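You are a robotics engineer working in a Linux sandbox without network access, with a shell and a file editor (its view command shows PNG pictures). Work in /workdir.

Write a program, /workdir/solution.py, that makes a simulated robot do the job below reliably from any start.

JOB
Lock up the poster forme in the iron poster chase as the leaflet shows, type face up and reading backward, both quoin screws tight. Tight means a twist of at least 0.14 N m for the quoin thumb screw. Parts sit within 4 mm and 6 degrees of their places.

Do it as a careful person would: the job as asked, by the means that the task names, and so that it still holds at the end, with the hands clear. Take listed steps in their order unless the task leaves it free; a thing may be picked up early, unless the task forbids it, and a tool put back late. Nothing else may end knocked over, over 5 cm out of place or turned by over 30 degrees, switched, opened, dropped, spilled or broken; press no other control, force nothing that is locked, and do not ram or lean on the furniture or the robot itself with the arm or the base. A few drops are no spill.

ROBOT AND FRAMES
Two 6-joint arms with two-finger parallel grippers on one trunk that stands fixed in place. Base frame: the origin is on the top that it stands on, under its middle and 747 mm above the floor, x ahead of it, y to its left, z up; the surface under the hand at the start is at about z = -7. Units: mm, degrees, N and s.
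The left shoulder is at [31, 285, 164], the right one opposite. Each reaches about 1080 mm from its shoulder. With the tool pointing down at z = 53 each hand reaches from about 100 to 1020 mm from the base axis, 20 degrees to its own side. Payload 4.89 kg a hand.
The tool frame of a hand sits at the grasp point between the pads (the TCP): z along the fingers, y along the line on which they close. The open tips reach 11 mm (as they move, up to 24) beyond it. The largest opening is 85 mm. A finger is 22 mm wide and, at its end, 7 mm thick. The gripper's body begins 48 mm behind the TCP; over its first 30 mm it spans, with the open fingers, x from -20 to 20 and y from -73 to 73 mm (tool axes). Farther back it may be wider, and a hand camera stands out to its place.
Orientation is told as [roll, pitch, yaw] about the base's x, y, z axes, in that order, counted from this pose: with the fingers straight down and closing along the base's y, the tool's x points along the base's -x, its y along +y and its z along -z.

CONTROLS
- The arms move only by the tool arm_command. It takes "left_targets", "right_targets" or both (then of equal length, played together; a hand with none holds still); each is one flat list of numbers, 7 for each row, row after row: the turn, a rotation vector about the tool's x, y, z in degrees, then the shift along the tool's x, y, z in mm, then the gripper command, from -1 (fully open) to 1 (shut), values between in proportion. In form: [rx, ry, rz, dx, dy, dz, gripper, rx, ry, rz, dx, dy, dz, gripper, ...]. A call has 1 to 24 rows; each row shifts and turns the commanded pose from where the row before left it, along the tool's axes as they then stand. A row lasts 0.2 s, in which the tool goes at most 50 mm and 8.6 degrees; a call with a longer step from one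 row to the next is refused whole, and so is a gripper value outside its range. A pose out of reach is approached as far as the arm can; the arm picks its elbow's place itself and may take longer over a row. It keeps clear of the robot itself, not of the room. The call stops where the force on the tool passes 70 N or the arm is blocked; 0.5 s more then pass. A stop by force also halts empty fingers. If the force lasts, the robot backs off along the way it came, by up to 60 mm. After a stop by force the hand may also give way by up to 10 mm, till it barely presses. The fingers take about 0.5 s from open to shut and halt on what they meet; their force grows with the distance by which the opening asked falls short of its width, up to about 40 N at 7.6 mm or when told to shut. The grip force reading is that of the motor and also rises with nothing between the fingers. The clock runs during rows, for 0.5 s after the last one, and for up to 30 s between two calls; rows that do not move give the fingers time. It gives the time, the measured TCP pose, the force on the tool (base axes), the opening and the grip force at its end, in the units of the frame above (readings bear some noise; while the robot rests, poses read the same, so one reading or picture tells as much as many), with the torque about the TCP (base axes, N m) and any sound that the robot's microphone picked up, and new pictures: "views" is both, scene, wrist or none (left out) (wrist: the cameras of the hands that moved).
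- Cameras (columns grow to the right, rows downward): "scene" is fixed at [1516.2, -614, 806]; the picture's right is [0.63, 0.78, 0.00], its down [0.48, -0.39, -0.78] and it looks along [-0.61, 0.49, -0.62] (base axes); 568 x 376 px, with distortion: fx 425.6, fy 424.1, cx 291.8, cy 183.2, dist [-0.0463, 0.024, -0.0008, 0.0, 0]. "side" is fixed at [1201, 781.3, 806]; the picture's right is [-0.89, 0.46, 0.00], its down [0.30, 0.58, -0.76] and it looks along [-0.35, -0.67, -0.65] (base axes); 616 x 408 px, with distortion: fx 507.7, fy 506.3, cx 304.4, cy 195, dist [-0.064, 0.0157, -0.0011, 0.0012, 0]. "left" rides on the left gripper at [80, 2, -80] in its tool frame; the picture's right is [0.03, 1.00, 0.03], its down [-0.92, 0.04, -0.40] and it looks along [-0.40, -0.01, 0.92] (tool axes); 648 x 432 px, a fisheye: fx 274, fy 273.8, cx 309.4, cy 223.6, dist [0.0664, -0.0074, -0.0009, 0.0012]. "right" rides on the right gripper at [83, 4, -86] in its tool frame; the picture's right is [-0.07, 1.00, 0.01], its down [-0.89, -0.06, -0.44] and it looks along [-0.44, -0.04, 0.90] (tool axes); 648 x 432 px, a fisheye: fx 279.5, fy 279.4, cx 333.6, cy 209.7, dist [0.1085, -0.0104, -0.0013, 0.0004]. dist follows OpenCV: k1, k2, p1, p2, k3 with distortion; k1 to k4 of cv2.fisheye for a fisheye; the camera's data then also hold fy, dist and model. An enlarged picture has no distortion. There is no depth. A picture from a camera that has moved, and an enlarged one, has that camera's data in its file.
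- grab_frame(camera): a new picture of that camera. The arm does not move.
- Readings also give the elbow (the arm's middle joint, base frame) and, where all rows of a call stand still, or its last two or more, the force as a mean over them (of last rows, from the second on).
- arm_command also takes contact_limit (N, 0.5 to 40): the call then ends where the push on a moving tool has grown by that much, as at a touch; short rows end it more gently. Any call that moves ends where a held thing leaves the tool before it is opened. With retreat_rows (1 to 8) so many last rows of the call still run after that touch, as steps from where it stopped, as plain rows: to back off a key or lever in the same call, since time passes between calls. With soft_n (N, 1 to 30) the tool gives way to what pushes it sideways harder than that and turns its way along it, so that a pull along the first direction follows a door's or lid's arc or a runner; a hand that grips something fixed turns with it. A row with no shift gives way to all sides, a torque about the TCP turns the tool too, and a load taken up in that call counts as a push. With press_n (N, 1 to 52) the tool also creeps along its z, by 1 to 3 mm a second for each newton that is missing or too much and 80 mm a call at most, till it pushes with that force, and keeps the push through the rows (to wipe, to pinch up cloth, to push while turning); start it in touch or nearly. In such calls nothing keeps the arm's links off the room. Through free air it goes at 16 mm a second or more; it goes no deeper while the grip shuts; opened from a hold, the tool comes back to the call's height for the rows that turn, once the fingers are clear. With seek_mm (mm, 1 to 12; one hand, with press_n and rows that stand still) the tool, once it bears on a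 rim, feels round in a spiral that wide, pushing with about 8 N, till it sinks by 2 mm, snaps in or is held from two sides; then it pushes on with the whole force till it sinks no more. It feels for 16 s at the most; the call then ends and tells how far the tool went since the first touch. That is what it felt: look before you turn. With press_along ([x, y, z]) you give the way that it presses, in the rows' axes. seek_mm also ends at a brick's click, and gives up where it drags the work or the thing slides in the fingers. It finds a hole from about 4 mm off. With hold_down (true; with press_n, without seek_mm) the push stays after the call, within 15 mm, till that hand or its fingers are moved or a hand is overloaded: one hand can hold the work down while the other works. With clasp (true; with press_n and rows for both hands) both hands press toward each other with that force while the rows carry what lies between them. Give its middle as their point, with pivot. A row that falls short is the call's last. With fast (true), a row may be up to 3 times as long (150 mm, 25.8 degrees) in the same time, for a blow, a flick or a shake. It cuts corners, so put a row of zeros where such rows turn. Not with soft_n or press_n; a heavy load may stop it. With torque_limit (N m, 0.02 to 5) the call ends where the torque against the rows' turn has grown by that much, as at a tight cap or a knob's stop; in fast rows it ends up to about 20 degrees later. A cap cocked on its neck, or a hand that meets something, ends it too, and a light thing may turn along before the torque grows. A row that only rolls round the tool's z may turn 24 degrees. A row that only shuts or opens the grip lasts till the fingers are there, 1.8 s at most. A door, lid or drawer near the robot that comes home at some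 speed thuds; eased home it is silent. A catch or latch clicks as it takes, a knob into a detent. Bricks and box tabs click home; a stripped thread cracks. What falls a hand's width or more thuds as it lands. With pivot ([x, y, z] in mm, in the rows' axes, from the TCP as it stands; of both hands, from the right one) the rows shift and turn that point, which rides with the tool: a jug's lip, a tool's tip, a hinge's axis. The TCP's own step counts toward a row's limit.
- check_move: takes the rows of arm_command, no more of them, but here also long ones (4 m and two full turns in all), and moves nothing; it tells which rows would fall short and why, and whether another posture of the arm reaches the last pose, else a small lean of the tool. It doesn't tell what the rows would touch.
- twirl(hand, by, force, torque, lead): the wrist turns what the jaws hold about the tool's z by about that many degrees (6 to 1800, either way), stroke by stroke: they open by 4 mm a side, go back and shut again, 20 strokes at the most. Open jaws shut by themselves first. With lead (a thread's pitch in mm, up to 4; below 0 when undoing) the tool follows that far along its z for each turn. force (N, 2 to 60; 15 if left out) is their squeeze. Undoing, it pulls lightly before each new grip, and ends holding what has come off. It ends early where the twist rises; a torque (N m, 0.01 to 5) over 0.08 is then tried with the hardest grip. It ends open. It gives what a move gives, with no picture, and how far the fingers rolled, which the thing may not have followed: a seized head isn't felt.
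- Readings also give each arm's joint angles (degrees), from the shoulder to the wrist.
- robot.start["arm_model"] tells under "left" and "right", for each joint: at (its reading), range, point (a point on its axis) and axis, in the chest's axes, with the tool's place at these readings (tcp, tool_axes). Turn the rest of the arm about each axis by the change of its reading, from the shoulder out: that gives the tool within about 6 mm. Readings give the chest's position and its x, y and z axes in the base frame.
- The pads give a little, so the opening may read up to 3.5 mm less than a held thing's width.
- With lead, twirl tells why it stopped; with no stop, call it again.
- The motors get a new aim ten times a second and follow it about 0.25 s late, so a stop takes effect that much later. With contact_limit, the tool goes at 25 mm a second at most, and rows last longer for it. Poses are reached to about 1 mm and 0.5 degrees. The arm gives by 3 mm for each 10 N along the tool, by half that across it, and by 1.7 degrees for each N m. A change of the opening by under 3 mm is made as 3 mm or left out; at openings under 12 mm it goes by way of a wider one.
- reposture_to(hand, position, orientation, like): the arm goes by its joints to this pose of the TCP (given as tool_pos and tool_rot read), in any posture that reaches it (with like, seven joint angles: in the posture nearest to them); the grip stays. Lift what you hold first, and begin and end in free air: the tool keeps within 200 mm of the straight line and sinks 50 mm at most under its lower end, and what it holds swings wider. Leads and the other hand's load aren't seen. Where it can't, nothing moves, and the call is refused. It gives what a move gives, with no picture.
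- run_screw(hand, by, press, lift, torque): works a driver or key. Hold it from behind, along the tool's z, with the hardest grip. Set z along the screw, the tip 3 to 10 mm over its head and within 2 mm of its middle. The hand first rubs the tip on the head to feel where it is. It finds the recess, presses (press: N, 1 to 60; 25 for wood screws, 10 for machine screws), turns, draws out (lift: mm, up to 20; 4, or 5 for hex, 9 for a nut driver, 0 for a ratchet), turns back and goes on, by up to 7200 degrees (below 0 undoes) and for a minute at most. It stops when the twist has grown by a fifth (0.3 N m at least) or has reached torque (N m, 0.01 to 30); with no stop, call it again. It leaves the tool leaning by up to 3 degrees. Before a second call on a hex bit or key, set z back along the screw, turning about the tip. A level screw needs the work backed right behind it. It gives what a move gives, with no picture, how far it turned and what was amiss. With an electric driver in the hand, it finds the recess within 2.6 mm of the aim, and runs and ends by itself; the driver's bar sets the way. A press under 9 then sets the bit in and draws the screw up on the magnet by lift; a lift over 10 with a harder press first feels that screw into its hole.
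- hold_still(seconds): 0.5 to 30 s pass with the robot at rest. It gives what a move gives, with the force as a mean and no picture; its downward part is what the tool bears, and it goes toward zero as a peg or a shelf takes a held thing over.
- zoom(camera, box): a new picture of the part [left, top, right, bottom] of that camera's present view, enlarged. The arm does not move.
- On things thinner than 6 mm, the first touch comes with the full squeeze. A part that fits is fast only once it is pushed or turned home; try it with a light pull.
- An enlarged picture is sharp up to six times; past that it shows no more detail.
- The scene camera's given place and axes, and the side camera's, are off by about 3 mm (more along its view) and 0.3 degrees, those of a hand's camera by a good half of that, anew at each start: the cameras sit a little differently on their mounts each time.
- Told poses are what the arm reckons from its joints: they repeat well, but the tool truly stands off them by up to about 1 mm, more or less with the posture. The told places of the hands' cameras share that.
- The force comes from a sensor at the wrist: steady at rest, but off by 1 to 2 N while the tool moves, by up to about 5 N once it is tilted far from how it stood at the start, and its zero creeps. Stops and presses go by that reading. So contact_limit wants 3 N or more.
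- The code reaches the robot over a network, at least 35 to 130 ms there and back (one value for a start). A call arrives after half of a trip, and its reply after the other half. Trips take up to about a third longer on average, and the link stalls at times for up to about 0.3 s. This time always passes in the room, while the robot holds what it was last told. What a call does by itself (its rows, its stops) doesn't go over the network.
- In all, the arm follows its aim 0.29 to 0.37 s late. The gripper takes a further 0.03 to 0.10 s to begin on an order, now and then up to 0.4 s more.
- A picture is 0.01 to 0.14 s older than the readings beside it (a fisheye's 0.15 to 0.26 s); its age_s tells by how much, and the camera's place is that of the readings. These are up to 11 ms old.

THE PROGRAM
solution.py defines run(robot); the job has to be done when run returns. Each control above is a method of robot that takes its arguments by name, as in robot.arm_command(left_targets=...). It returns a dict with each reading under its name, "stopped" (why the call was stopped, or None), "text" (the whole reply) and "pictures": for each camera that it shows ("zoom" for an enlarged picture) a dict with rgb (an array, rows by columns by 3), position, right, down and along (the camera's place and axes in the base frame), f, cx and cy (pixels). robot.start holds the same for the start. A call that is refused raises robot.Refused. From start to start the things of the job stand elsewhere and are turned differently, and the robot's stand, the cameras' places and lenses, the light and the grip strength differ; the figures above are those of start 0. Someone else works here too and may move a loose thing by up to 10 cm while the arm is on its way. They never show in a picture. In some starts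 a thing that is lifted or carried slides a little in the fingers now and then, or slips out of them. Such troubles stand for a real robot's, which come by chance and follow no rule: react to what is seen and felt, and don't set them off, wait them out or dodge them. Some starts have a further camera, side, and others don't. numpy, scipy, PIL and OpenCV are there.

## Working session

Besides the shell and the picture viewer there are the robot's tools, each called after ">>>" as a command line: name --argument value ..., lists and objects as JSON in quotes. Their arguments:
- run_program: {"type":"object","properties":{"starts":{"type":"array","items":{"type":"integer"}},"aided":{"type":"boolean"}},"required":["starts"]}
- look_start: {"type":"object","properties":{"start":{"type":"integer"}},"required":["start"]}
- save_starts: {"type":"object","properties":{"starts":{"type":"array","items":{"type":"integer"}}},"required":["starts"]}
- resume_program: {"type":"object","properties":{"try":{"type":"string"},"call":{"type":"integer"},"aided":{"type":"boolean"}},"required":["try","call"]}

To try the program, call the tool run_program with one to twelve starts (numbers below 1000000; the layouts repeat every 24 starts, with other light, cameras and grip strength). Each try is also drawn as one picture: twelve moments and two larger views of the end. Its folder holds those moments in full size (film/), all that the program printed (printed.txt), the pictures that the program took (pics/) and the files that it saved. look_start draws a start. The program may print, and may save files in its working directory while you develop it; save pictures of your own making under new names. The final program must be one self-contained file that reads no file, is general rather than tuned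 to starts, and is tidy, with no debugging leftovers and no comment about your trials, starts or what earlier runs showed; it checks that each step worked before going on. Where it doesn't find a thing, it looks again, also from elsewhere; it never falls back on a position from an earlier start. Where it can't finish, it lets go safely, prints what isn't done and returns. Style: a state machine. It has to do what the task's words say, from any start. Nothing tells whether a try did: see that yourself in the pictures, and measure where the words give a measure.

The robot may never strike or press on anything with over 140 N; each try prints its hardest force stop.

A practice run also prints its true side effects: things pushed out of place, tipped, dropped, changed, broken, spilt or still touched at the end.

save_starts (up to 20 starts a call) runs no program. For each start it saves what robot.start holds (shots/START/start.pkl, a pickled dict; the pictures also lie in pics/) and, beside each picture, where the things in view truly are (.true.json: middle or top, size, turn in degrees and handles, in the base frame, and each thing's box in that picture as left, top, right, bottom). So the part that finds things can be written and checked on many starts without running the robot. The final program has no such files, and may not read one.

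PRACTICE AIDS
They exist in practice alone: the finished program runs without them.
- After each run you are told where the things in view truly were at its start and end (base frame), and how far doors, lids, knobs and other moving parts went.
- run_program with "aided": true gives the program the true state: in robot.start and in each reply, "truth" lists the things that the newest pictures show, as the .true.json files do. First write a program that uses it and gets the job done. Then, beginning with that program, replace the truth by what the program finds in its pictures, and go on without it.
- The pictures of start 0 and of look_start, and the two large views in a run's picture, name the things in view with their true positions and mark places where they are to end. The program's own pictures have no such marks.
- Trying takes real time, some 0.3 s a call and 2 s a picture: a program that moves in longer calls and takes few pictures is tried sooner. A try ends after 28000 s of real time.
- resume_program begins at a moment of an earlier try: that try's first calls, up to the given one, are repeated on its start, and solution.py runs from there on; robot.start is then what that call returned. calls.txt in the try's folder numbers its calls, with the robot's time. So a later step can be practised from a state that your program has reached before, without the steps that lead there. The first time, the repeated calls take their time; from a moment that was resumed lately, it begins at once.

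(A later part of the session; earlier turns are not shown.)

View /workdir/v/a.png

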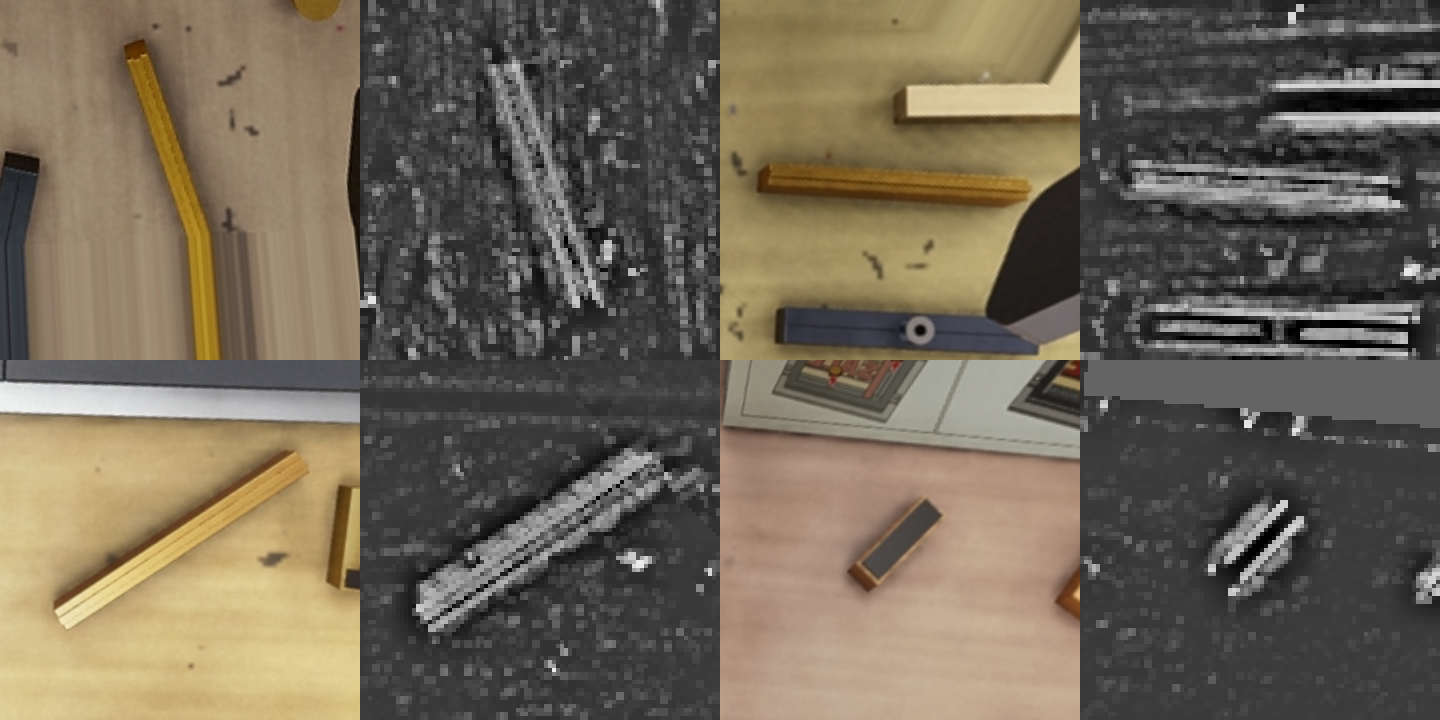

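```bash
cd /workdir && wc -l src/*.py && cat src/10_geometry.py src/20_models.py
```

```text
  112 src/10_geometry.py
  126 src/20_models.py
  113 src/30_views.py
  104 src/32_search.py
   73 src/34_fixtures.py
   97 src/36_parts.py
  186 src/40_kinematics.py
  105 src/45_arm.py
   96 src/50_rig.py
 1012 total
import itertools
from dataclasses import dataclass, field

import cv2
import numpy as np
from scipy.sparse.csgraph import dijkstra
from scipy.spatial.distance import cdist
from scipy.spatial.transform import Rotation

# ----------------------------------------------------------------------------
# Frames and boxes. A pose is a 4 x 4 matrix; units are mm and degrees.
# ----------------------------------------------------------------------------
X, Y, Z = np.eye(3)
inverse = np.linalg.inv


def norm(vectors):
    return np.linalg.norm(vectors, axis=-1)


def unit(vectors):
    return vectors / (norm(vectors)[..., None] + 1e-12)


def wrap(angle, period=360.0):
    return (angle + period / 2) % period - period / 2


def shift(vector):
    pose = np.eye(4)
    pose[:3, 3] = vector
    return pose


def turn(vector):
    pose = np.eye(4)
    pose[:3, :3] = cv2.Rodrigues(np.radians(np.asarray(vector, float)))[0]
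    return pose


def flat(x, y, z, yaw=0.0):
    return shift([x, y, z]) @ turn(Z * yaw)


def carry(pose, points):
    return np.asarray(points, float) @ pose[:3, :3].T + pose[:3, 3]


def heading(vector):
    return np.degrees(np.arctan2(vector[..., 1], vector[..., 0]))


def toward(yaw):
    return turn(Z * yaw)[:3, 0]


def turn_between(first, second):
    """The rotation vector from one pose to another, in the first one's axes."""
    return Rotation.from_matrix(first[:3, :3].T @ second[:3, :3]).as_rotvec(degrees=True)


def lattice(*axes):
    return np.stack(np.meshgrid(*axes, indexing="ij"), -1)


@dataclass
class Box:
    pose: np.ndarray
    half: np.ndarray

    @staticmethod
    def between(low, high):
        low, high = np.array(low, float), np.array(high, float)
        return Box(shift((low + high) / 2), np.abs(high - low) / 2)

    @staticmethod
    def standing(length, width, bottom, top):
        return Box.between([-length / 2, -width / 2, bottom], [length / 2, width / 2, top])

    def at(self, pose):
        return Box(pose @ self.pose, self.half)

    def grown(self, margin):
        return Box(self.pose, self.half + margin)

    def distance(self, points):
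        """Signed distance of points from the box."""
        over = np.abs((points - self.pose[:3, 3]) @ self.pose[:3, :3]) - self.half
        return norm(np.maximum(over, 0)) + np.minimum(over.max(-1), 0)

    def meets(self, other):
        if other.distance(self.pose[:3, 3]) > norm(self.half):
            return False
        return bool(other.distance(self.points(5)).min() < 0)

    def hides(self, eye, points):
        """Which points are out of sight of the eye behind the box."""
        local = inverse(self.pose)
        start = carry(local, points)
        ray = carry(local, eye) - start + 1e-9
        one, other = (-self.half + 0.05 - start) / ray, (self.half - 0.05 - start) / ray
        enter, leave = np.minimum(one, other).max(-1), np.maximum(one, other).min(-1)
        return (enter < leave) & (leave > 0) & (enter < 1)

    def points(self, spacing):
        axes = [np.linspace(-h, h, int(np.ceil(2 * h / spacing)) + 1) for h in self.half]
        return carry(self.pose, lattice(*axes).reshape(-1, 3))

    def edges(self):
        corners = self.points(3 * self.half.max())
        return [(corners[i], corners[i | bit]) for bit in (1, 2, 4) for i in range(8) if not i & bit]

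# ----------------------------------------------------------------------------
# Shapes of the things, at their nominal size; z = 0 is where they stand
# ----------------------------------------------------------------------------
class Shape:
    """Solid boxes, and points along the edges that show in a picture."""

    def __init__(self, solids, edges):
        self.solids, self.edges = solids, np.array(edges, float)
        lengths = norm(self.edges[:, 1] - self.edges[:, 0])
        ends = np.cumsum(lengths)
        along = (np.arange(300) + 0.5) * ends[-1] / 300
        which = np.searchsorted(ends, along)
        self.tangents = unit(self.edges[which, 1] - self.edges[which, 0])
        self.points = self.edges[which, 1] - self.tangents * (ends[which] - along)[:, None]
        self.hull = Box.between(self.edges.min((0, 1)), self.edges.max((0, 1)))
        self.size = 2 * self.hull.half

    def scaled(self, scale):
        solids = [Box(shift((scale - 1) * box.pose[:3, 3]) @ box.pose, scale * box.half) for box in self.solids]
        return Shape(solids, scale * self.edges)

    def at(self, pose):
        return Shape([box.at(pose) for box in self.solids], carry(pose, self.edges))

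    def upper_half(self):
        return Shape(self.solids, self.edges[self.edges[..., 2].min(1) > self.hull.pose[2, 3] - 1])


def loop(corners):
    return list(zip(corners, np.roll(corners, -1, 0)))


def rectangle(length, width, z, y=0.0):
    return loop(np.array([[-1, -1, 0], [1, -1, 0], [1, 1, 0], [-1, 1, 0]]) * [length / 2, width / 2, 0] + [0, y, z])


def circle(radius, z):
    return loop([radius * toward(angle) + z * Z for angle in range(0, 360, 10)])


def drum(radius, bottom, top):
    return [Box.standing(1.88 * radius, 0.6 * radius, bottom, top).at(turn(Z * yaw)) for yaw in range(0, 180, 36)]


def boxy(*boxes, solids=(), edges=()):
    return Shape([*boxes, *solids], [*(edge for box in boxes for edge in box.edges()), *edges])


BODY, SHOULDER, TYPE_HIGH = 50.0, 20.0, 23.3
WIDTHS = dict(T=29.1, N=33.2, I=16.8, R=31.0, P=30.0, E=33.5, L=32.0, A=39.0, S=35.6)
GLYPHS = dict(
    T=[[-12.5, 23, -12.5, 14.2, -5.7, 14.2, -5.7, -23, 5.7, -23, 5.7, 14.2, 12.5, 14.2, 12.5, 23]],
    N=[[-14.6, 23, -14.6, -23, -3.1, -23, 2.9, -0.2, 2.9, -23, 14.6, -23, 14.6, 23, 2.4, 23, -3.1, 1.2, -3.1, 23]],
    I=[[-6.4, 23, -6.4, -23, 6.4, -23, 6.4, 23]],
    R=[[13.5, 23, -6.1, 23, -10.1, 21.6, -12.5, 18.5, -13.5, 13.5, -13.4, 6.3, -11.7, 2.8, -8.6, 1.1, -11.6, -0.5,
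        -12.8, -3.7, -12.8, -23, -1.9, -23, -1.9, -3.2, -0.2, -2, 2.3, -2, 2.3, -23, 13.5, -23],
       [2.3, 14.6, -1.5, 14.6, -2.7, 13.3, -2.6, 7.7, -1.3, 6.2, 2.3, 6]],
    P=[[13, 23, -2.4, 23, -7.1, 22.1, -10.7, 19.2, -12.9, 13.9, -13, 5.3, -11, -1.5, -6.3, -4.6, 2.5, -5, 2.5, -23,
        13, -23], [2.5, 14.7, -1, 14.4, -2.4, 12, -2.4, 6.4, -1.1, 3.9, 2.5, 3.4]],
    E=[[14.8, 23, -13.9, 23, -13.9, 14.2, 0.2, 14.2, 0.2, 5.2, -13.3, 5.2, -13.3, -3.5, 0.2, -3.5, 0.2, -14.1,
        -14.8, -14.1, -14.8, -23, 14.8, -23]],
    L=[[14, 23, 0.1, 23, 0.1, -15.2, -14, -15.2, -14, -23, 14, -23]],
    A=[[11.1, 23, -11.3, 23, -17.5, -23, -5.1, -23, -4.1, -15.6, 3.8, -15.6, 4.7, -23, 17.5, -23],
       [0, 17.6, 2.9, -8.2, -3.1, -8.2]],
    S=[[0.4, 23.2, -8.2, 21.9, -12.7, 18.9, -14.9, 14.4, -15.4, 9.7, -2.3, 9.7, -2.3, 14, 0.4, 15.1, 3.7, 13.4,
        2.5, 9.9, -8.6, 2.3, -13.2, -1.3, -15.8, -6.4, -15.6, -13.7, -12.8, -19.3, -7.6, -22.3, -0.1, -23.1,
        8, -21.9, 12.6, -19.4, 15.4, -14.6, 15.8, -5.7, 3.1, -5.7, 2.9, -13.4, 0.2, -15, -3.1, -13.6, -2.8, -8.4,
        -0.5, -5.3, 9.6, 1.7, 13.5, 4.9, 15.7, 9.9, 15.4, 15.2, 12.5, 19.8, 7.6, 22.3]])
LOW, BOSS_RADIUS, BOSS_TOP = 16.0, 7.5, 24.0
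HEAD_RADIUS, STEM, SCREW_TOP = 12.5, 13.5, 27.0
INSIDE, WALL, PLATE, PLATE_THICKNESS = np.array([179.6, 169.3]), 18.0, np.array([249.2, 234.8]), 12.0
CARD_WIDTH, CARD_DEPTH, CARD_SLANT, CARD_LEAN = 420.0, 194.0, 303.5, 30.2


def letter(name):
    outlines = [np.insert(np.reshape(flat_list, (-1, 2)).astype(float), 2, TYPE_HIGH, 1) for flat_list in GLYPHS[name]]
    return boxy(Box.standing(WIDTHS[name], BODY, 0, SHOULDER), edges=[edge for one in outlines for edge in loop(one)])


def chase():
    """The chase, from the middle of its bed: x to the leaflet's right, y to the head."""
    (a, b), outside = INSIDE / 2, INSIDE + 2 * WALL
    walls = [Box.between([side * a, -b - WALL, 0], [side * (a + WALL), b + WALL, LOW]) for side in (-1, 1)]
    walls += [Box.between([-a, side * b, 0], [a, side * (b + WALL), LOW]) for side in (-1, 1)]
    edges = [*rectangle(*(INSIDE + 0.1), 1.3), *rectangle(*(INSIDE + 0.7), LOW), *rectangle(*(outside - 0.5), LOW),
             *rectangle(*PLATE, 0)]
    return Shape([*walls, Box.standing(*PLATE, -PLATE_THICKNESS, 0)], edges)


def card():
    """A standing card, from the middle of its lower edge; it leans toward x."""
    face = Box.standing(0.5, CARD_WIDTH, 0, CARD_SLANT).at(shift(3.5 * Z) @ turn(Y * CARD_LEAN))
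    foot = Box.standing(CARD_DEPTH, CARD_WIDTH, 0, 3.5).at(shift(X * CARD_DEPTH / 2))
    return Shape([face, foot], loop(face.points(1e3)[[0, 1, 3, 2]]) + loop(foot.points(1e3)[[3, 7, 5, 1]])[:3])


SHAPES = {
    **{name: letter(name) for name in GLYPHS},
    "beech stick": boxy(Box.standing(141.2, 17, 0, LOW)),
    "side stick": boxy(Box.standing(167.3, 16, 0, LOW)),
    "rule": boxy(Box.standing(141.2, 12, 0, SHOULDER), Box.standing(141.2, 4, SHOULDER, TYPE_HIGH)),
    "quoin": boxy(Box.standing(140, 20, 0, LOW), solids=drum(BOSS_RADIUS, LOW, BOSS_TOP),
                  edges=circle(BOSS_RADIUS, BOSS_TOP) + circle(3.35, BOSS_TOP)),
    "screw": Shape([*drum(HEAD_RADIUS, STEM, SCREW_TOP), Box.standing(4, 4, 0, STEM)],
                   circle(HEAD_RADIUS, SCREW_TOP) + circle(HEAD_RADIUS, STEM) + circle(3, 0)
                   + [([x, 0, STEM], [x, 0, SCREW_TOP]) for x in (-HEAD_RADIUS, HEAD_RADIUS)]
                   + [([x, 0, 0], [x, 0, STEM]) for x in (-3, 3)]),
    "block": boxy(Box.standing(94, 36, 0, 21.5)),
}
CHASE, CARD = chase(), card()

# The turns that lay a thing on each face on which it can rest, upright first
FACES = {
    **{name: [0 * X, 90 * Y, -90 * Y, 180 * Y, 90 * X, -90 * X] for name in GLYPHS},
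    "beech stick": [0 * X], "side stick": [0 * X], "rule": [0 * X, 90 * X], "quoin": [0 * X, 90 * X],
    "screw": [0 * X, 90 * X, 180 * X], "block": [0 * X, 90 * X],
}
# The least and the most redness and yellowness of each material
TINTS = {
    "black ink": [(-0.2, -0.2), (0.22, 0.2)], "red ink": [(0.25, -0.2), (2, 0.3)], "wood": [(-0.1, 0.12), (0.5, 1)],
    "beech stick": [(-0.08, 0.03), (0.2, 0.28)], "side stick": [(0.3, -0.2), (2, 0.3)],
    "rule": [(-0.05, 0.2), (0.5, 2)], "quoin": [(-0.4, -0.4), (0.1, 0.06)],
    "screw": [(-0.05, 0.12), (0.6, 2)], "block": [(-0.08, 0.05), (0.3, 0.5)],
}
```

```bash
cd /workdir && cat src/30_views.py src/32_search.py
```

```text
# ----------------------------------------------------------------------------
# Pictures, and fitting the edges of a shape to them
# ----------------------------------------------------------------------------
class View:
    """A picture with its camera; `screens` are boxes that stand in the way."""

    def __init__(self, picture, screens=()):
        self.picture = picture
        self.rgb = picture["rgb"].astype(np.float32)
        self.size = np.array(self.rgb.shape[1::-1])
        self.told = np.eye(4)
        self.told[:3] = np.column_stack([picture[key] for key in ("right", "down", "along", "position")])
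        self.pose = self.told
        self.arm, self.tool = None, None
        self.screens = list(screens)

    @property
    def eye(self):
        return self.pose[:3, 3]

    def project(self, points):
        lens = self.picture
        x, y, z = np.moveaxis((points - self.eye) @ self.pose[:3, :3], -1, 0)
        if lens.get("model") == "fisheye":
            radius = np.hypot(x, y) + 1e-9
            angle = np.arctan2(radius, z)
            stretch = angle * np.polyval([*lens["dist"][3::-1], 1], angle ** 2) / radius
            x, y = x * stretch, y * stretch
        else:
            x, y = x / np.maximum(z, 1e-3), y / np.maximum(z, 1e-3)
            if "dist" in lens:
                k1, k2, p1, p2 = lens["dist"][:4]
                square = np.minimum(x * x + y * y, 2)
                stretch = 1 + k1 * square + k2 * square ** 2
                x, y = (x * stretch + 2 * p1 * x * y + p2 * (square + 2 * x * x),
                        y * stretch + 2 * p2 * x * y + p1 * (square + 2 * y * y))
        return np.stack([lens["cx"] + lens["f"] * x, lens["cy"] + lens.get("fy", lens["f"]) * y], -1)

    def frames(self, points, border=3):
        pixels = self.project(points)
        return ((pixels > border) & (pixels < self.size - 1 - border)).all(-1)

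    def sees(self, points, screens=()):
        seen = self.frames(points)
        for box in (*self.screens, *screens):
            seen &= ~box.hides(self.eye, points)
        return seen

    def colours(self, pixels):
        grid = np.clip(pixels, -1e4, 1e4).astype(np.float32).reshape(len(pixels), -1, 2)
        found = cv2.remap(self.rgb, grid, None, cv2.INTER_LINEAR, borderMode=cv2.BORDER_REPLICATE)
        return found.reshape(*pixels.shape[:-1], 3)


def edge_profiles(view, pixels, normals, reach):
    """How much of a sharp edge there is at each half pixel along each normal, from 0 to 1."""
    steps = np.arange(-2 * reach - 2, 2 * reach + 3) / 2
    lines = pixels[:, None] + normals[:, None] * steps[:, None]
    along = normals[:, None, ::-1] * [1, -1]
    colour = np.log(sum(view.colours(lines + k * along) for k in (-1, 0, 1)) / 3 + 40)
    change = colour[:, 4:] - colour[:, :-4]
    strength = norm(change - 0.8 * cv2.blur(change, (21, 1)))
    peak = cv2.dilate(strength, np.ones((1, 5), np.uint8)) + 1e-6
    return (strength / peak) ** 2 * peak ** 2 / (peak ** 2 + 0.08 ** 2) * (strength < 1.3 * norm(change))


def align(views, trace, tangents, spans, spreads=(), coarse=1.0):
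    """Find the numbers for which the points `trace(numbers)` lie on the edges of the views.

    The first numbers are searched within their `spans`; further ones are only
    refined, from `coarse` pixels off, and held back by their `spreads`.
    Returns the numbers and each point's support.
    """
    scales = np.array([*spans, *spreads], float)
    numbers = np.zeros(len(scales))

    def pixels_at(values):
        return [view.project(points) for view, points in zip(views, trace(values))]

    pixels = pixels_at(numbers)
    normals = [unit(view.project(points + 0.1 * along) - here)[:, ::-1] * [1, -1]
               for view, points, along, here in zip(views, trace(numbers), tangents, pixels)]
    slopes = np.column_stack([
        ((np.vstack(pixels_at(step)) - np.vstack(pixels)) * np.vstack(normals)).sum(1) / step.sum()
        for step in np.diag(scales / 100)])
    travel = np.abs(slopes[:, :len(spans)]) * spans
    reach = int(min(travel.sum(1).max(), 90) + 6 + 2 * coarse)
    profiles = np.vstack([edge_profiles(view, here, normal, reach)
                          for view, here, normal in zip(views, pixels, normals) if len(here)])
    offsets = np.arange(-2 * reach, 2 * reach + 1) / 2

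    def read(table, moved):
        columns = np.clip(np.rint(2 * (moved + reach)), 0, 4 * reach).astype(np.int32)
        return table.ravel()[columns + np.arange(len(table), dtype=np.int32) * table.shape[1]]

    if len(spans):
        counts = np.clip(np.ceil(travel.max(0) / 1.5), 1, 10).astype(int)
        coarse = max(coarse, 0.5 * (travel.max(0) / counts).max())
        trials = lattice(*[np.linspace(-s, s, 2 * n + 1) for s, n in zip(spans, counts)])
        trials = trials.reshape(-1, len(spans)).astype(np.float32)
        widened = cv2.dilate(profiles, np.ones((1, 2 * int(1.5 * coarse) + 1), np.uint8))
        widened = cv2.GaussianBlur(widened, (0, 1), coarse)
        some = slice(None, None, max(1, len(profiles) // 150))
        moved = trials @ slopes[some, :len(spans)].T.astype(np.float32)
        numbers[:len(spans)] = trials[read(widened[some], moved).sum(1).argmax()]
    for blur in np.geomspace(coarse, 0.7, 14):
        pull = profiles * np.exp(-0.5 * ((offsets - (slopes @ numbers)[:, None]) / blur) ** 2)
        mass = pull.sum(1) + 1e-9
        weighted = slopes.T * (mass / (mass + 1))
        numbers = np.linalg.solve(weighted @ slopes + np.diag(1 / scales ** 2), weighted @ (pull @ offsets / mass))
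    return numbers, read(cv2.dilate(profiles, np.ones((1, 3), np.uint8)), slopes @ numbers)

def fit(views, shape, pose, spans, screens=()):
    """Move the shape onto its edges in the views.

    `spans` tells how far to search for each of x, y, z, rx, ry, rz (the
    shape's own axes) and scale. Returns the pose, the scale and the share of
    the edges in sight that the pictures bear out.
    """
    solids = [box.at(pose) for box in shape.solids]
    seen = [view.sees(carry(pose, shape.points), [*solids, *screens]) for view in views]
    if np.sum(seen) < 30:
        return pose, 1.0, 0.0

    def placed(numbers):
        named = dict(zip(spans, numbers))
        x, y, z, rx, ry, rz, scale = (named.get(key, 0.0) for key in ("x", "y", "z", "rx", "ry", "rz", "scale"))
        return pose @ shift([x, y, z]) @ turn([rx, ry, rz]), 1 + scale

    def trace(numbers):
        moved, scale = placed(numbers)
        return [carry(moved, scale * shape.points[mask]) for mask in seen]

    tangents = [shape.tangents[mask] @ pose[:3, :3].T for mask in seen]
    numbers, support = align(views, trace, tangents, list(spans.values()))
    return *placed(numbers), support.sum() / (len(support) + 10)


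class Chart:
    """The edges that some views show in a patch of the room, as seen from above."""
    BINS = 12

    def __init__(self, views, low, high, step):
        self.views, self.low, self.step = views, np.array(low[:2], float), step
        self.cells = ((np.array(high[:2]) - self.low) // step).astype(int)
        self.levels = {}

    def points(self, z, split=1):
        grid = lattice(*[np.arange(split * count) / split for count in self.cells])
        return np.insert(self.low + self.step * grid, 2, z, -1)

    def blank(self, table, corners):
        cells = np.int32(np.rint((corners[:, :2] - self.low) / self.step))
        cv2.fillConvexPoly(table, cv2.convexHull(cells[:, ::-1]), 0)

    def outside(self, boxes):
        free = np.ones(self.cells, np.uint8)
        for box in boxes:
            self.blank(free, box.points(1e4))
        return free

    def edges(self, z):
        """For each direction, how clear an edge there is in each cell at this height, from 0 to 100."""
        if z not in self.levels:
            fine = self.points(z, 2)
            total, weight = np.full((self.BINS, *self.cells), 0.002, np.float32), np.full(self.cells, 0.01)
            for view in self.views:
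                seen = view.sees(fine[::2, ::2])
                if seen.any():
                    j, i, columns, rows = cv2.boundingRect(seen.astype(np.uint8))
                    image = view.colours(view.project(fine[2 * i:2 * (i + rows), 2 * j:2 * (j + columns)]))
                    total[:, i:i + rows, j:j + columns] += self.respond(image) * seen[i:i + rows, j:j + columns]
                    weight += seen
            self.levels[z] = (100 * total / weight).astype(np.int16)
        return self.levels[z]

    def respond(self, image):
        image = cv2.GaussianBlur(np.log(image + 40), (0, 0), 0.7)
        dx, dy = np.gradient(image, axis=(0, 1))
        xx, xy, yy = (np.einsum("ijk,ijk->ij", a, b) for a, b in ((dx, dx), (dx, dy), (dy, dy)))
        sharp = cv2.morphologyEx(np.sqrt(xx + yy), cv2.MORPH_TOPHAT, np.ones((7, 7), np.uint8))
        peak = cv2.dilate(sharp, np.ones((3, 3), np.uint8))
        clear = sharp * peak / (peak ** 2 + 0.03 ** 2)
        maps = []
        for cos, sin, _ in (toward(yaw).tolist() for yaw in np.arange(self.BINS) * 180 / self.BINS):
            share = (sin * sin * xx - 2 * sin * cos * xy + cos * cos * yy) / (xx + yy + 1e-9)
            near = cv2.dilate(clear * cv2.pow(share, 8), np.ones((3, 3), np.uint8))[::2, ::2]
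            maps.append(near - 0.7 * cv2.blur(near, (15, 15)))
        return np.array(maps)

    def search(self, shape, z, count, period=360, allowed=True):
        """The likeliest poses of a shape that stands at this height."""
        level = np.flatnonzero(np.abs(shape.tangents[:, 2]) < 0.75)[::3]
        points, directions = shape.points[level], heading(shape.tangents[level])
        rim = int(norm(points[:, :2]).max() / self.step) + 2
        heights = z + 4 * np.rint(points[:, 2] / 4)
        tables = {height: np.pad(self.edges(height), ((0, 0), (rim, rim), (rim, rim))) for height in set(heights)}
        best, yaws = np.zeros(self.cells, np.int16), np.zeros(self.cells, np.float32)
        for yaw in np.linspace(0, period, int(period * rim / 100) + 1, endpoint=False):
            cells = np.rint(carry(turn(Z * yaw), points)[:, :2] / self.step).astype(int) + rim
            bins = np.rint((directions + yaw) * self.BINS / 180).astype(int) % self.BINS
            score = np.zeros(self.cells, np.int16)
            for (i, j), height, which in zip(cells, heights, bins):
                score += tables[height][which, i:i + self.cells[0], j:j + self.cells[1]]
            yaws[score > best] = yaw
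            best = np.maximum(best, score)
        best *= allowed
        poses = []
        while len(poses) < count and best.any():
            i, j = np.unravel_index(best.argmax(), best.shape)
            poses.append(flat(*(self.low + self.step * np.array([i, j])), z, yaws[i, j]))
            self.blank(best, carry(poses[-1], np.clip(shape.hull.points(1e4), [-70, -15, 0], [70, 15, 0])))
            cv2.circle(best, (int(j), int(i)), 4, 0, -1)
        return poses
```

```bash
cd /workdir && cat src/34_fixtures.py src/36_parts.py
```

```text
# ----------------------------------------------------------------------------
# Finding the chase and the standing cards
# ----------------------------------------------------------------------------
SCALES = np.arange(0.88, 1.13, 0.03)


def find_chase(view, low, high, z, step):
    """The pose, scale and support of the chase in one view; its label tells where the head is."""
    chart, tries = Chart([view], low, high, step), []
    for scale in SCALES:
        shape = CHASE.scaled(scale)
        for pose in chart.search(shape, z, 2, 180):
            pose, growth, support = fit([view], shape, pose, dict(x=1.7 * step, y=1.7 * step, rz=step, scale=0.02))
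            tries.append((pose, scale * growth, support))
    pose, scale, support = max(tries, key=lambda one: one[2], default=(np.eye(4), 1.0, 0.0))
    label = scale * (Box.standing(40, 8, LOW, LOW).points(3) + Y * (INSIDE[1] + WALL) / 2)
    pose = max(pose, pose @ turn(Z * 180), key=lambda way: view.colours(view.project(carry(way, label))).mean())
    return pose, scale, support


def calibrate(views, pose, scale):
    """Fit the chase, at the height that was felt, and the hands' cameras to each other.

    Returns the pose, the scale and the support, and for each arm its camera's
    correction and how far its told poses lie off.
    """
    arms = list(dict.fromkeys(view.arm for view in views))
    lenses = {view.arm: shift(carry(inverse(view.tool), view.eye)) for view in views}
    pose, growth, _ = fit(views, CHASE.scaled(scale), pose, dict(x=6, y=6, rz=1, scale=0.05))
    state = pose, scale * growth, {arm: (np.eye(4), np.zeros(3)) for arm in arms}

    def changed(numbers):
        hands = {arm: (lenses[arm] @ shift(own[:3]) @ turn(own[3:6]) @ inverse(lenses[arm]) @ state[2][arm][0],
                       state[2][arm][1] + [*own[6:], 0]) for arm, own in zip(arms, numbers[4:].reshape(-1, 8))}
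        return state[0] @ flat(*numbers[:2], 0, numbers[2]), state[1] * (1 + numbers[3]), hands

    def trace(numbers):
        moved, size, hands = changed(numbers)
        return [carry(view.tool @ inverse(view.tool @ hands[view.arm][0]) @ shift(hands[view.arm][1]) @ moved,
                      size * CHASE.points[mask]) for view, mask in zip(views, seen)]

    shape = CHASE.scaled(state[1]).at(pose)
    seen = [view.sees(shape.points, [box.grown(-0.5) for box in shape.solids]) for view in views]
    spreads = [5, 5, 1, 0.05] + [0.5, 0.5, 0.8, 0.1, 0.1, 0.1, 0.2, 0.2] * len(arms)
    for coarse in (6, 3, 1.5, 1):
        numbers, support = align(views, trace, [shape.tangents[mask] for mask in seen], [], spreads, coarse)
        state = changed(numbers)
    return state[0], state[1], support.mean(), state[2]


def find_cards(views, chase_pose, z):
    """The standing cards behind the chase's head, as placed shapes."""
    region = Box.between([-520, 110, -100], [520, 460, 100]).at(chase_pose)
    corners = region.grown(240).points(1e4)
    chart, tries = Chart(views, corners.min(0), corners.max(0), 8), []
    for scale in np.arange(0.9, 1.11, 0.02):
        shape = CARD.scaled(scale)
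        for pose in chart.search(shape, z, 4, allowed=region.distance(chart.points(z)) < 0):
            pose, growth, support = fit(views, shape, pose, dict(x=10, y=16, rz=1.5, scale=0.012))
            tries.append((pose, scale * growth, support))
    fitted = []
    for pose, scale, _ in sorted(tries, key=lambda one: -one[2])[:14]:
        for _ in range(2):
            pose, growth, support = fit(views, CARD.scaled(scale), pose, dict(x=4, y=4, rz=0.7, scale=0.01))
            scale *= growth
        fitted.append((support, CARD.scaled(scale).at(pose)))
    cards = []
    for support, shape in sorted(fitted, key=lambda one: -one[0]):
        if support > 0.55 and not any(shape.solids[1].meets(other.solids[1].grown([-15, -15, 0])) for other in cards):
            cards.append(shape)
    return cards


# ----------------------------------------------------------------------------
# Finding the loose parts
# ----------------------------------------------------------------------------
BELIEVABLE = 0.55


@dataclass(eq=False)
class Part:
    kind: str
    shape: Shape
    pose: np.ndarray = None

    @property
    def hull(self):
        return self.shape.hull.at(self.pose)

    @property
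    def middle(self):
        return self.hull.pose[:3, 3]

    def rests(self):
        """Its poses when it lies on each of its faces, over the origin."""
        rests = []
        for face in FACES[self.kind]:
            corners = carry(turn(face), self.shape.hull.points(1e3))
            rests.append(shift([*-corners.mean(0)[:2], -corners[:, 2].min()]) @ turn(face))
        return rests


def inked(part, points):
    """Which points of a letter, in its own frame, lie on its printing face."""
    scale = part.shape.size[1] / BODY
    outlines = [scale * np.reshape(flat_list, (-1, 2)) for flat_list in GLYPHS[part.kind]]
    return np.array([sum(cv2.pointPolygonTest(np.float32(outline), (x, y), False) > 0 for outline in outlines) == 1
                     for x, y, _ in points.tolist()])


def colour_doubt(views, part, pose):
    """How badly the colours on top of a part at this pose suit it; 0 if they suit it well."""
    face_up = part.kind in GLYPHS and pose[2, 2] > 0.8
    box = part.shape.hull if face_up else part.shape.solids[0]
    points = box.grown(np.where(np.abs(pose[2, :3]) > 0.7, 0, -1.5)).points(2.5)
    points = points[points @ np.rint(pose[2, :3]) > (points @ np.rint(pose[2, :3])).max() - 0.1]
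    ink, placed, doubts = inked(part, points) if face_up else None, carry(pose, points), []
    for view in views:
        seen = view.sees(placed)
        if seen.mean() > 0.6:
            colours = view.colours(view.project(placed[seen]))
            tints = -np.diff(colours, axis=1) / (colours.mean(1, keepdims=True) + 20)
            material, doubt = part.kind if part.kind in TINTS else "wood", 0.0
            if face_up:
                material = "red ink" if part.kind in "SALE" else "black ink"
                likeness = -unit(tints[:, 1] - tints[:, 1].mean()) @ unit(ink[seen] - ink[seen].mean())
                tints, doubt = tints[ink[seen]], 0.5 * max(0, 0.75 - likeness) * (part.kind != "I")
            tint = np.median(tints, 0)
            doubts.append(doubt + 2 * np.abs(tint - np.clip(tint, *TINTS[material])).sum())
    return min(doubts, default=0.2)


def weigh(views, part, rest, stand, play=3.0, screens=()):
    """Fit a part that rests near a level pose; returns its score and its pose."""
    shape = part.shape.at(rest)
    swing = np.degrees(play / norm(shape.hull.half[:2]))
    for share in (1, 0.35):
        stand, _, support = fit(views, shape, stand, dict(x=share * play, y=share * play, rz=share * swing), screens)
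    return support - colour_doubt(views, part, stand @ rest), stand @ rest


def sightings(chart, part, z, count, toppled, allowed=True):
    """Scored poses at which the part may lie, the best first."""
    found = []
    for rest in part.rests()[:None if toppled else 1]:
        for stand in chart.search(part.shape.at(rest).upper_half(), z, count, allowed=allowed):
            for spin in (0, 180) if part.kind in GLYPHS or rest[2, 2] < 0.5 else (0,):
                score, pose = weigh(chart.views, part, rest, stand @ turn(Z * spin), 3 * chart.step)
                found.append((score - 0.06 * (rest[2, 2] < 0.5), pose))
    return sorted(found, key=lambda one: -one[0])


def identify(chart, parts, z, taken, toppled):
    """Give poses to as many of the parts as the chart shows outside the boxes that are taken."""
    taken = list(taken)
    for _ in range(4):
        missing = {part.kind: part for part in parts if part.pose is None}
        allowed = chart.outside(taken)
        offers = [(score, kind, pose) for kind, part in missing.items()
                  for score, pose in sightings(chart, part, z, 4, kind in toppled, allowed) if score > BELIEVABLE]
        before = len(taken)
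        for _, kind, pose in sorted(offers, key=lambda offer: -offer[0]):
            part = next((part for part in parts if part.kind == kind and part.pose is None), None)
            if part and not any(part.shape.hull.grown(-4).at(pose).meets(box) for box in taken):
                part.pose = pose
                taken.append(part.hull)
        if len(taken) == before:
            break
```

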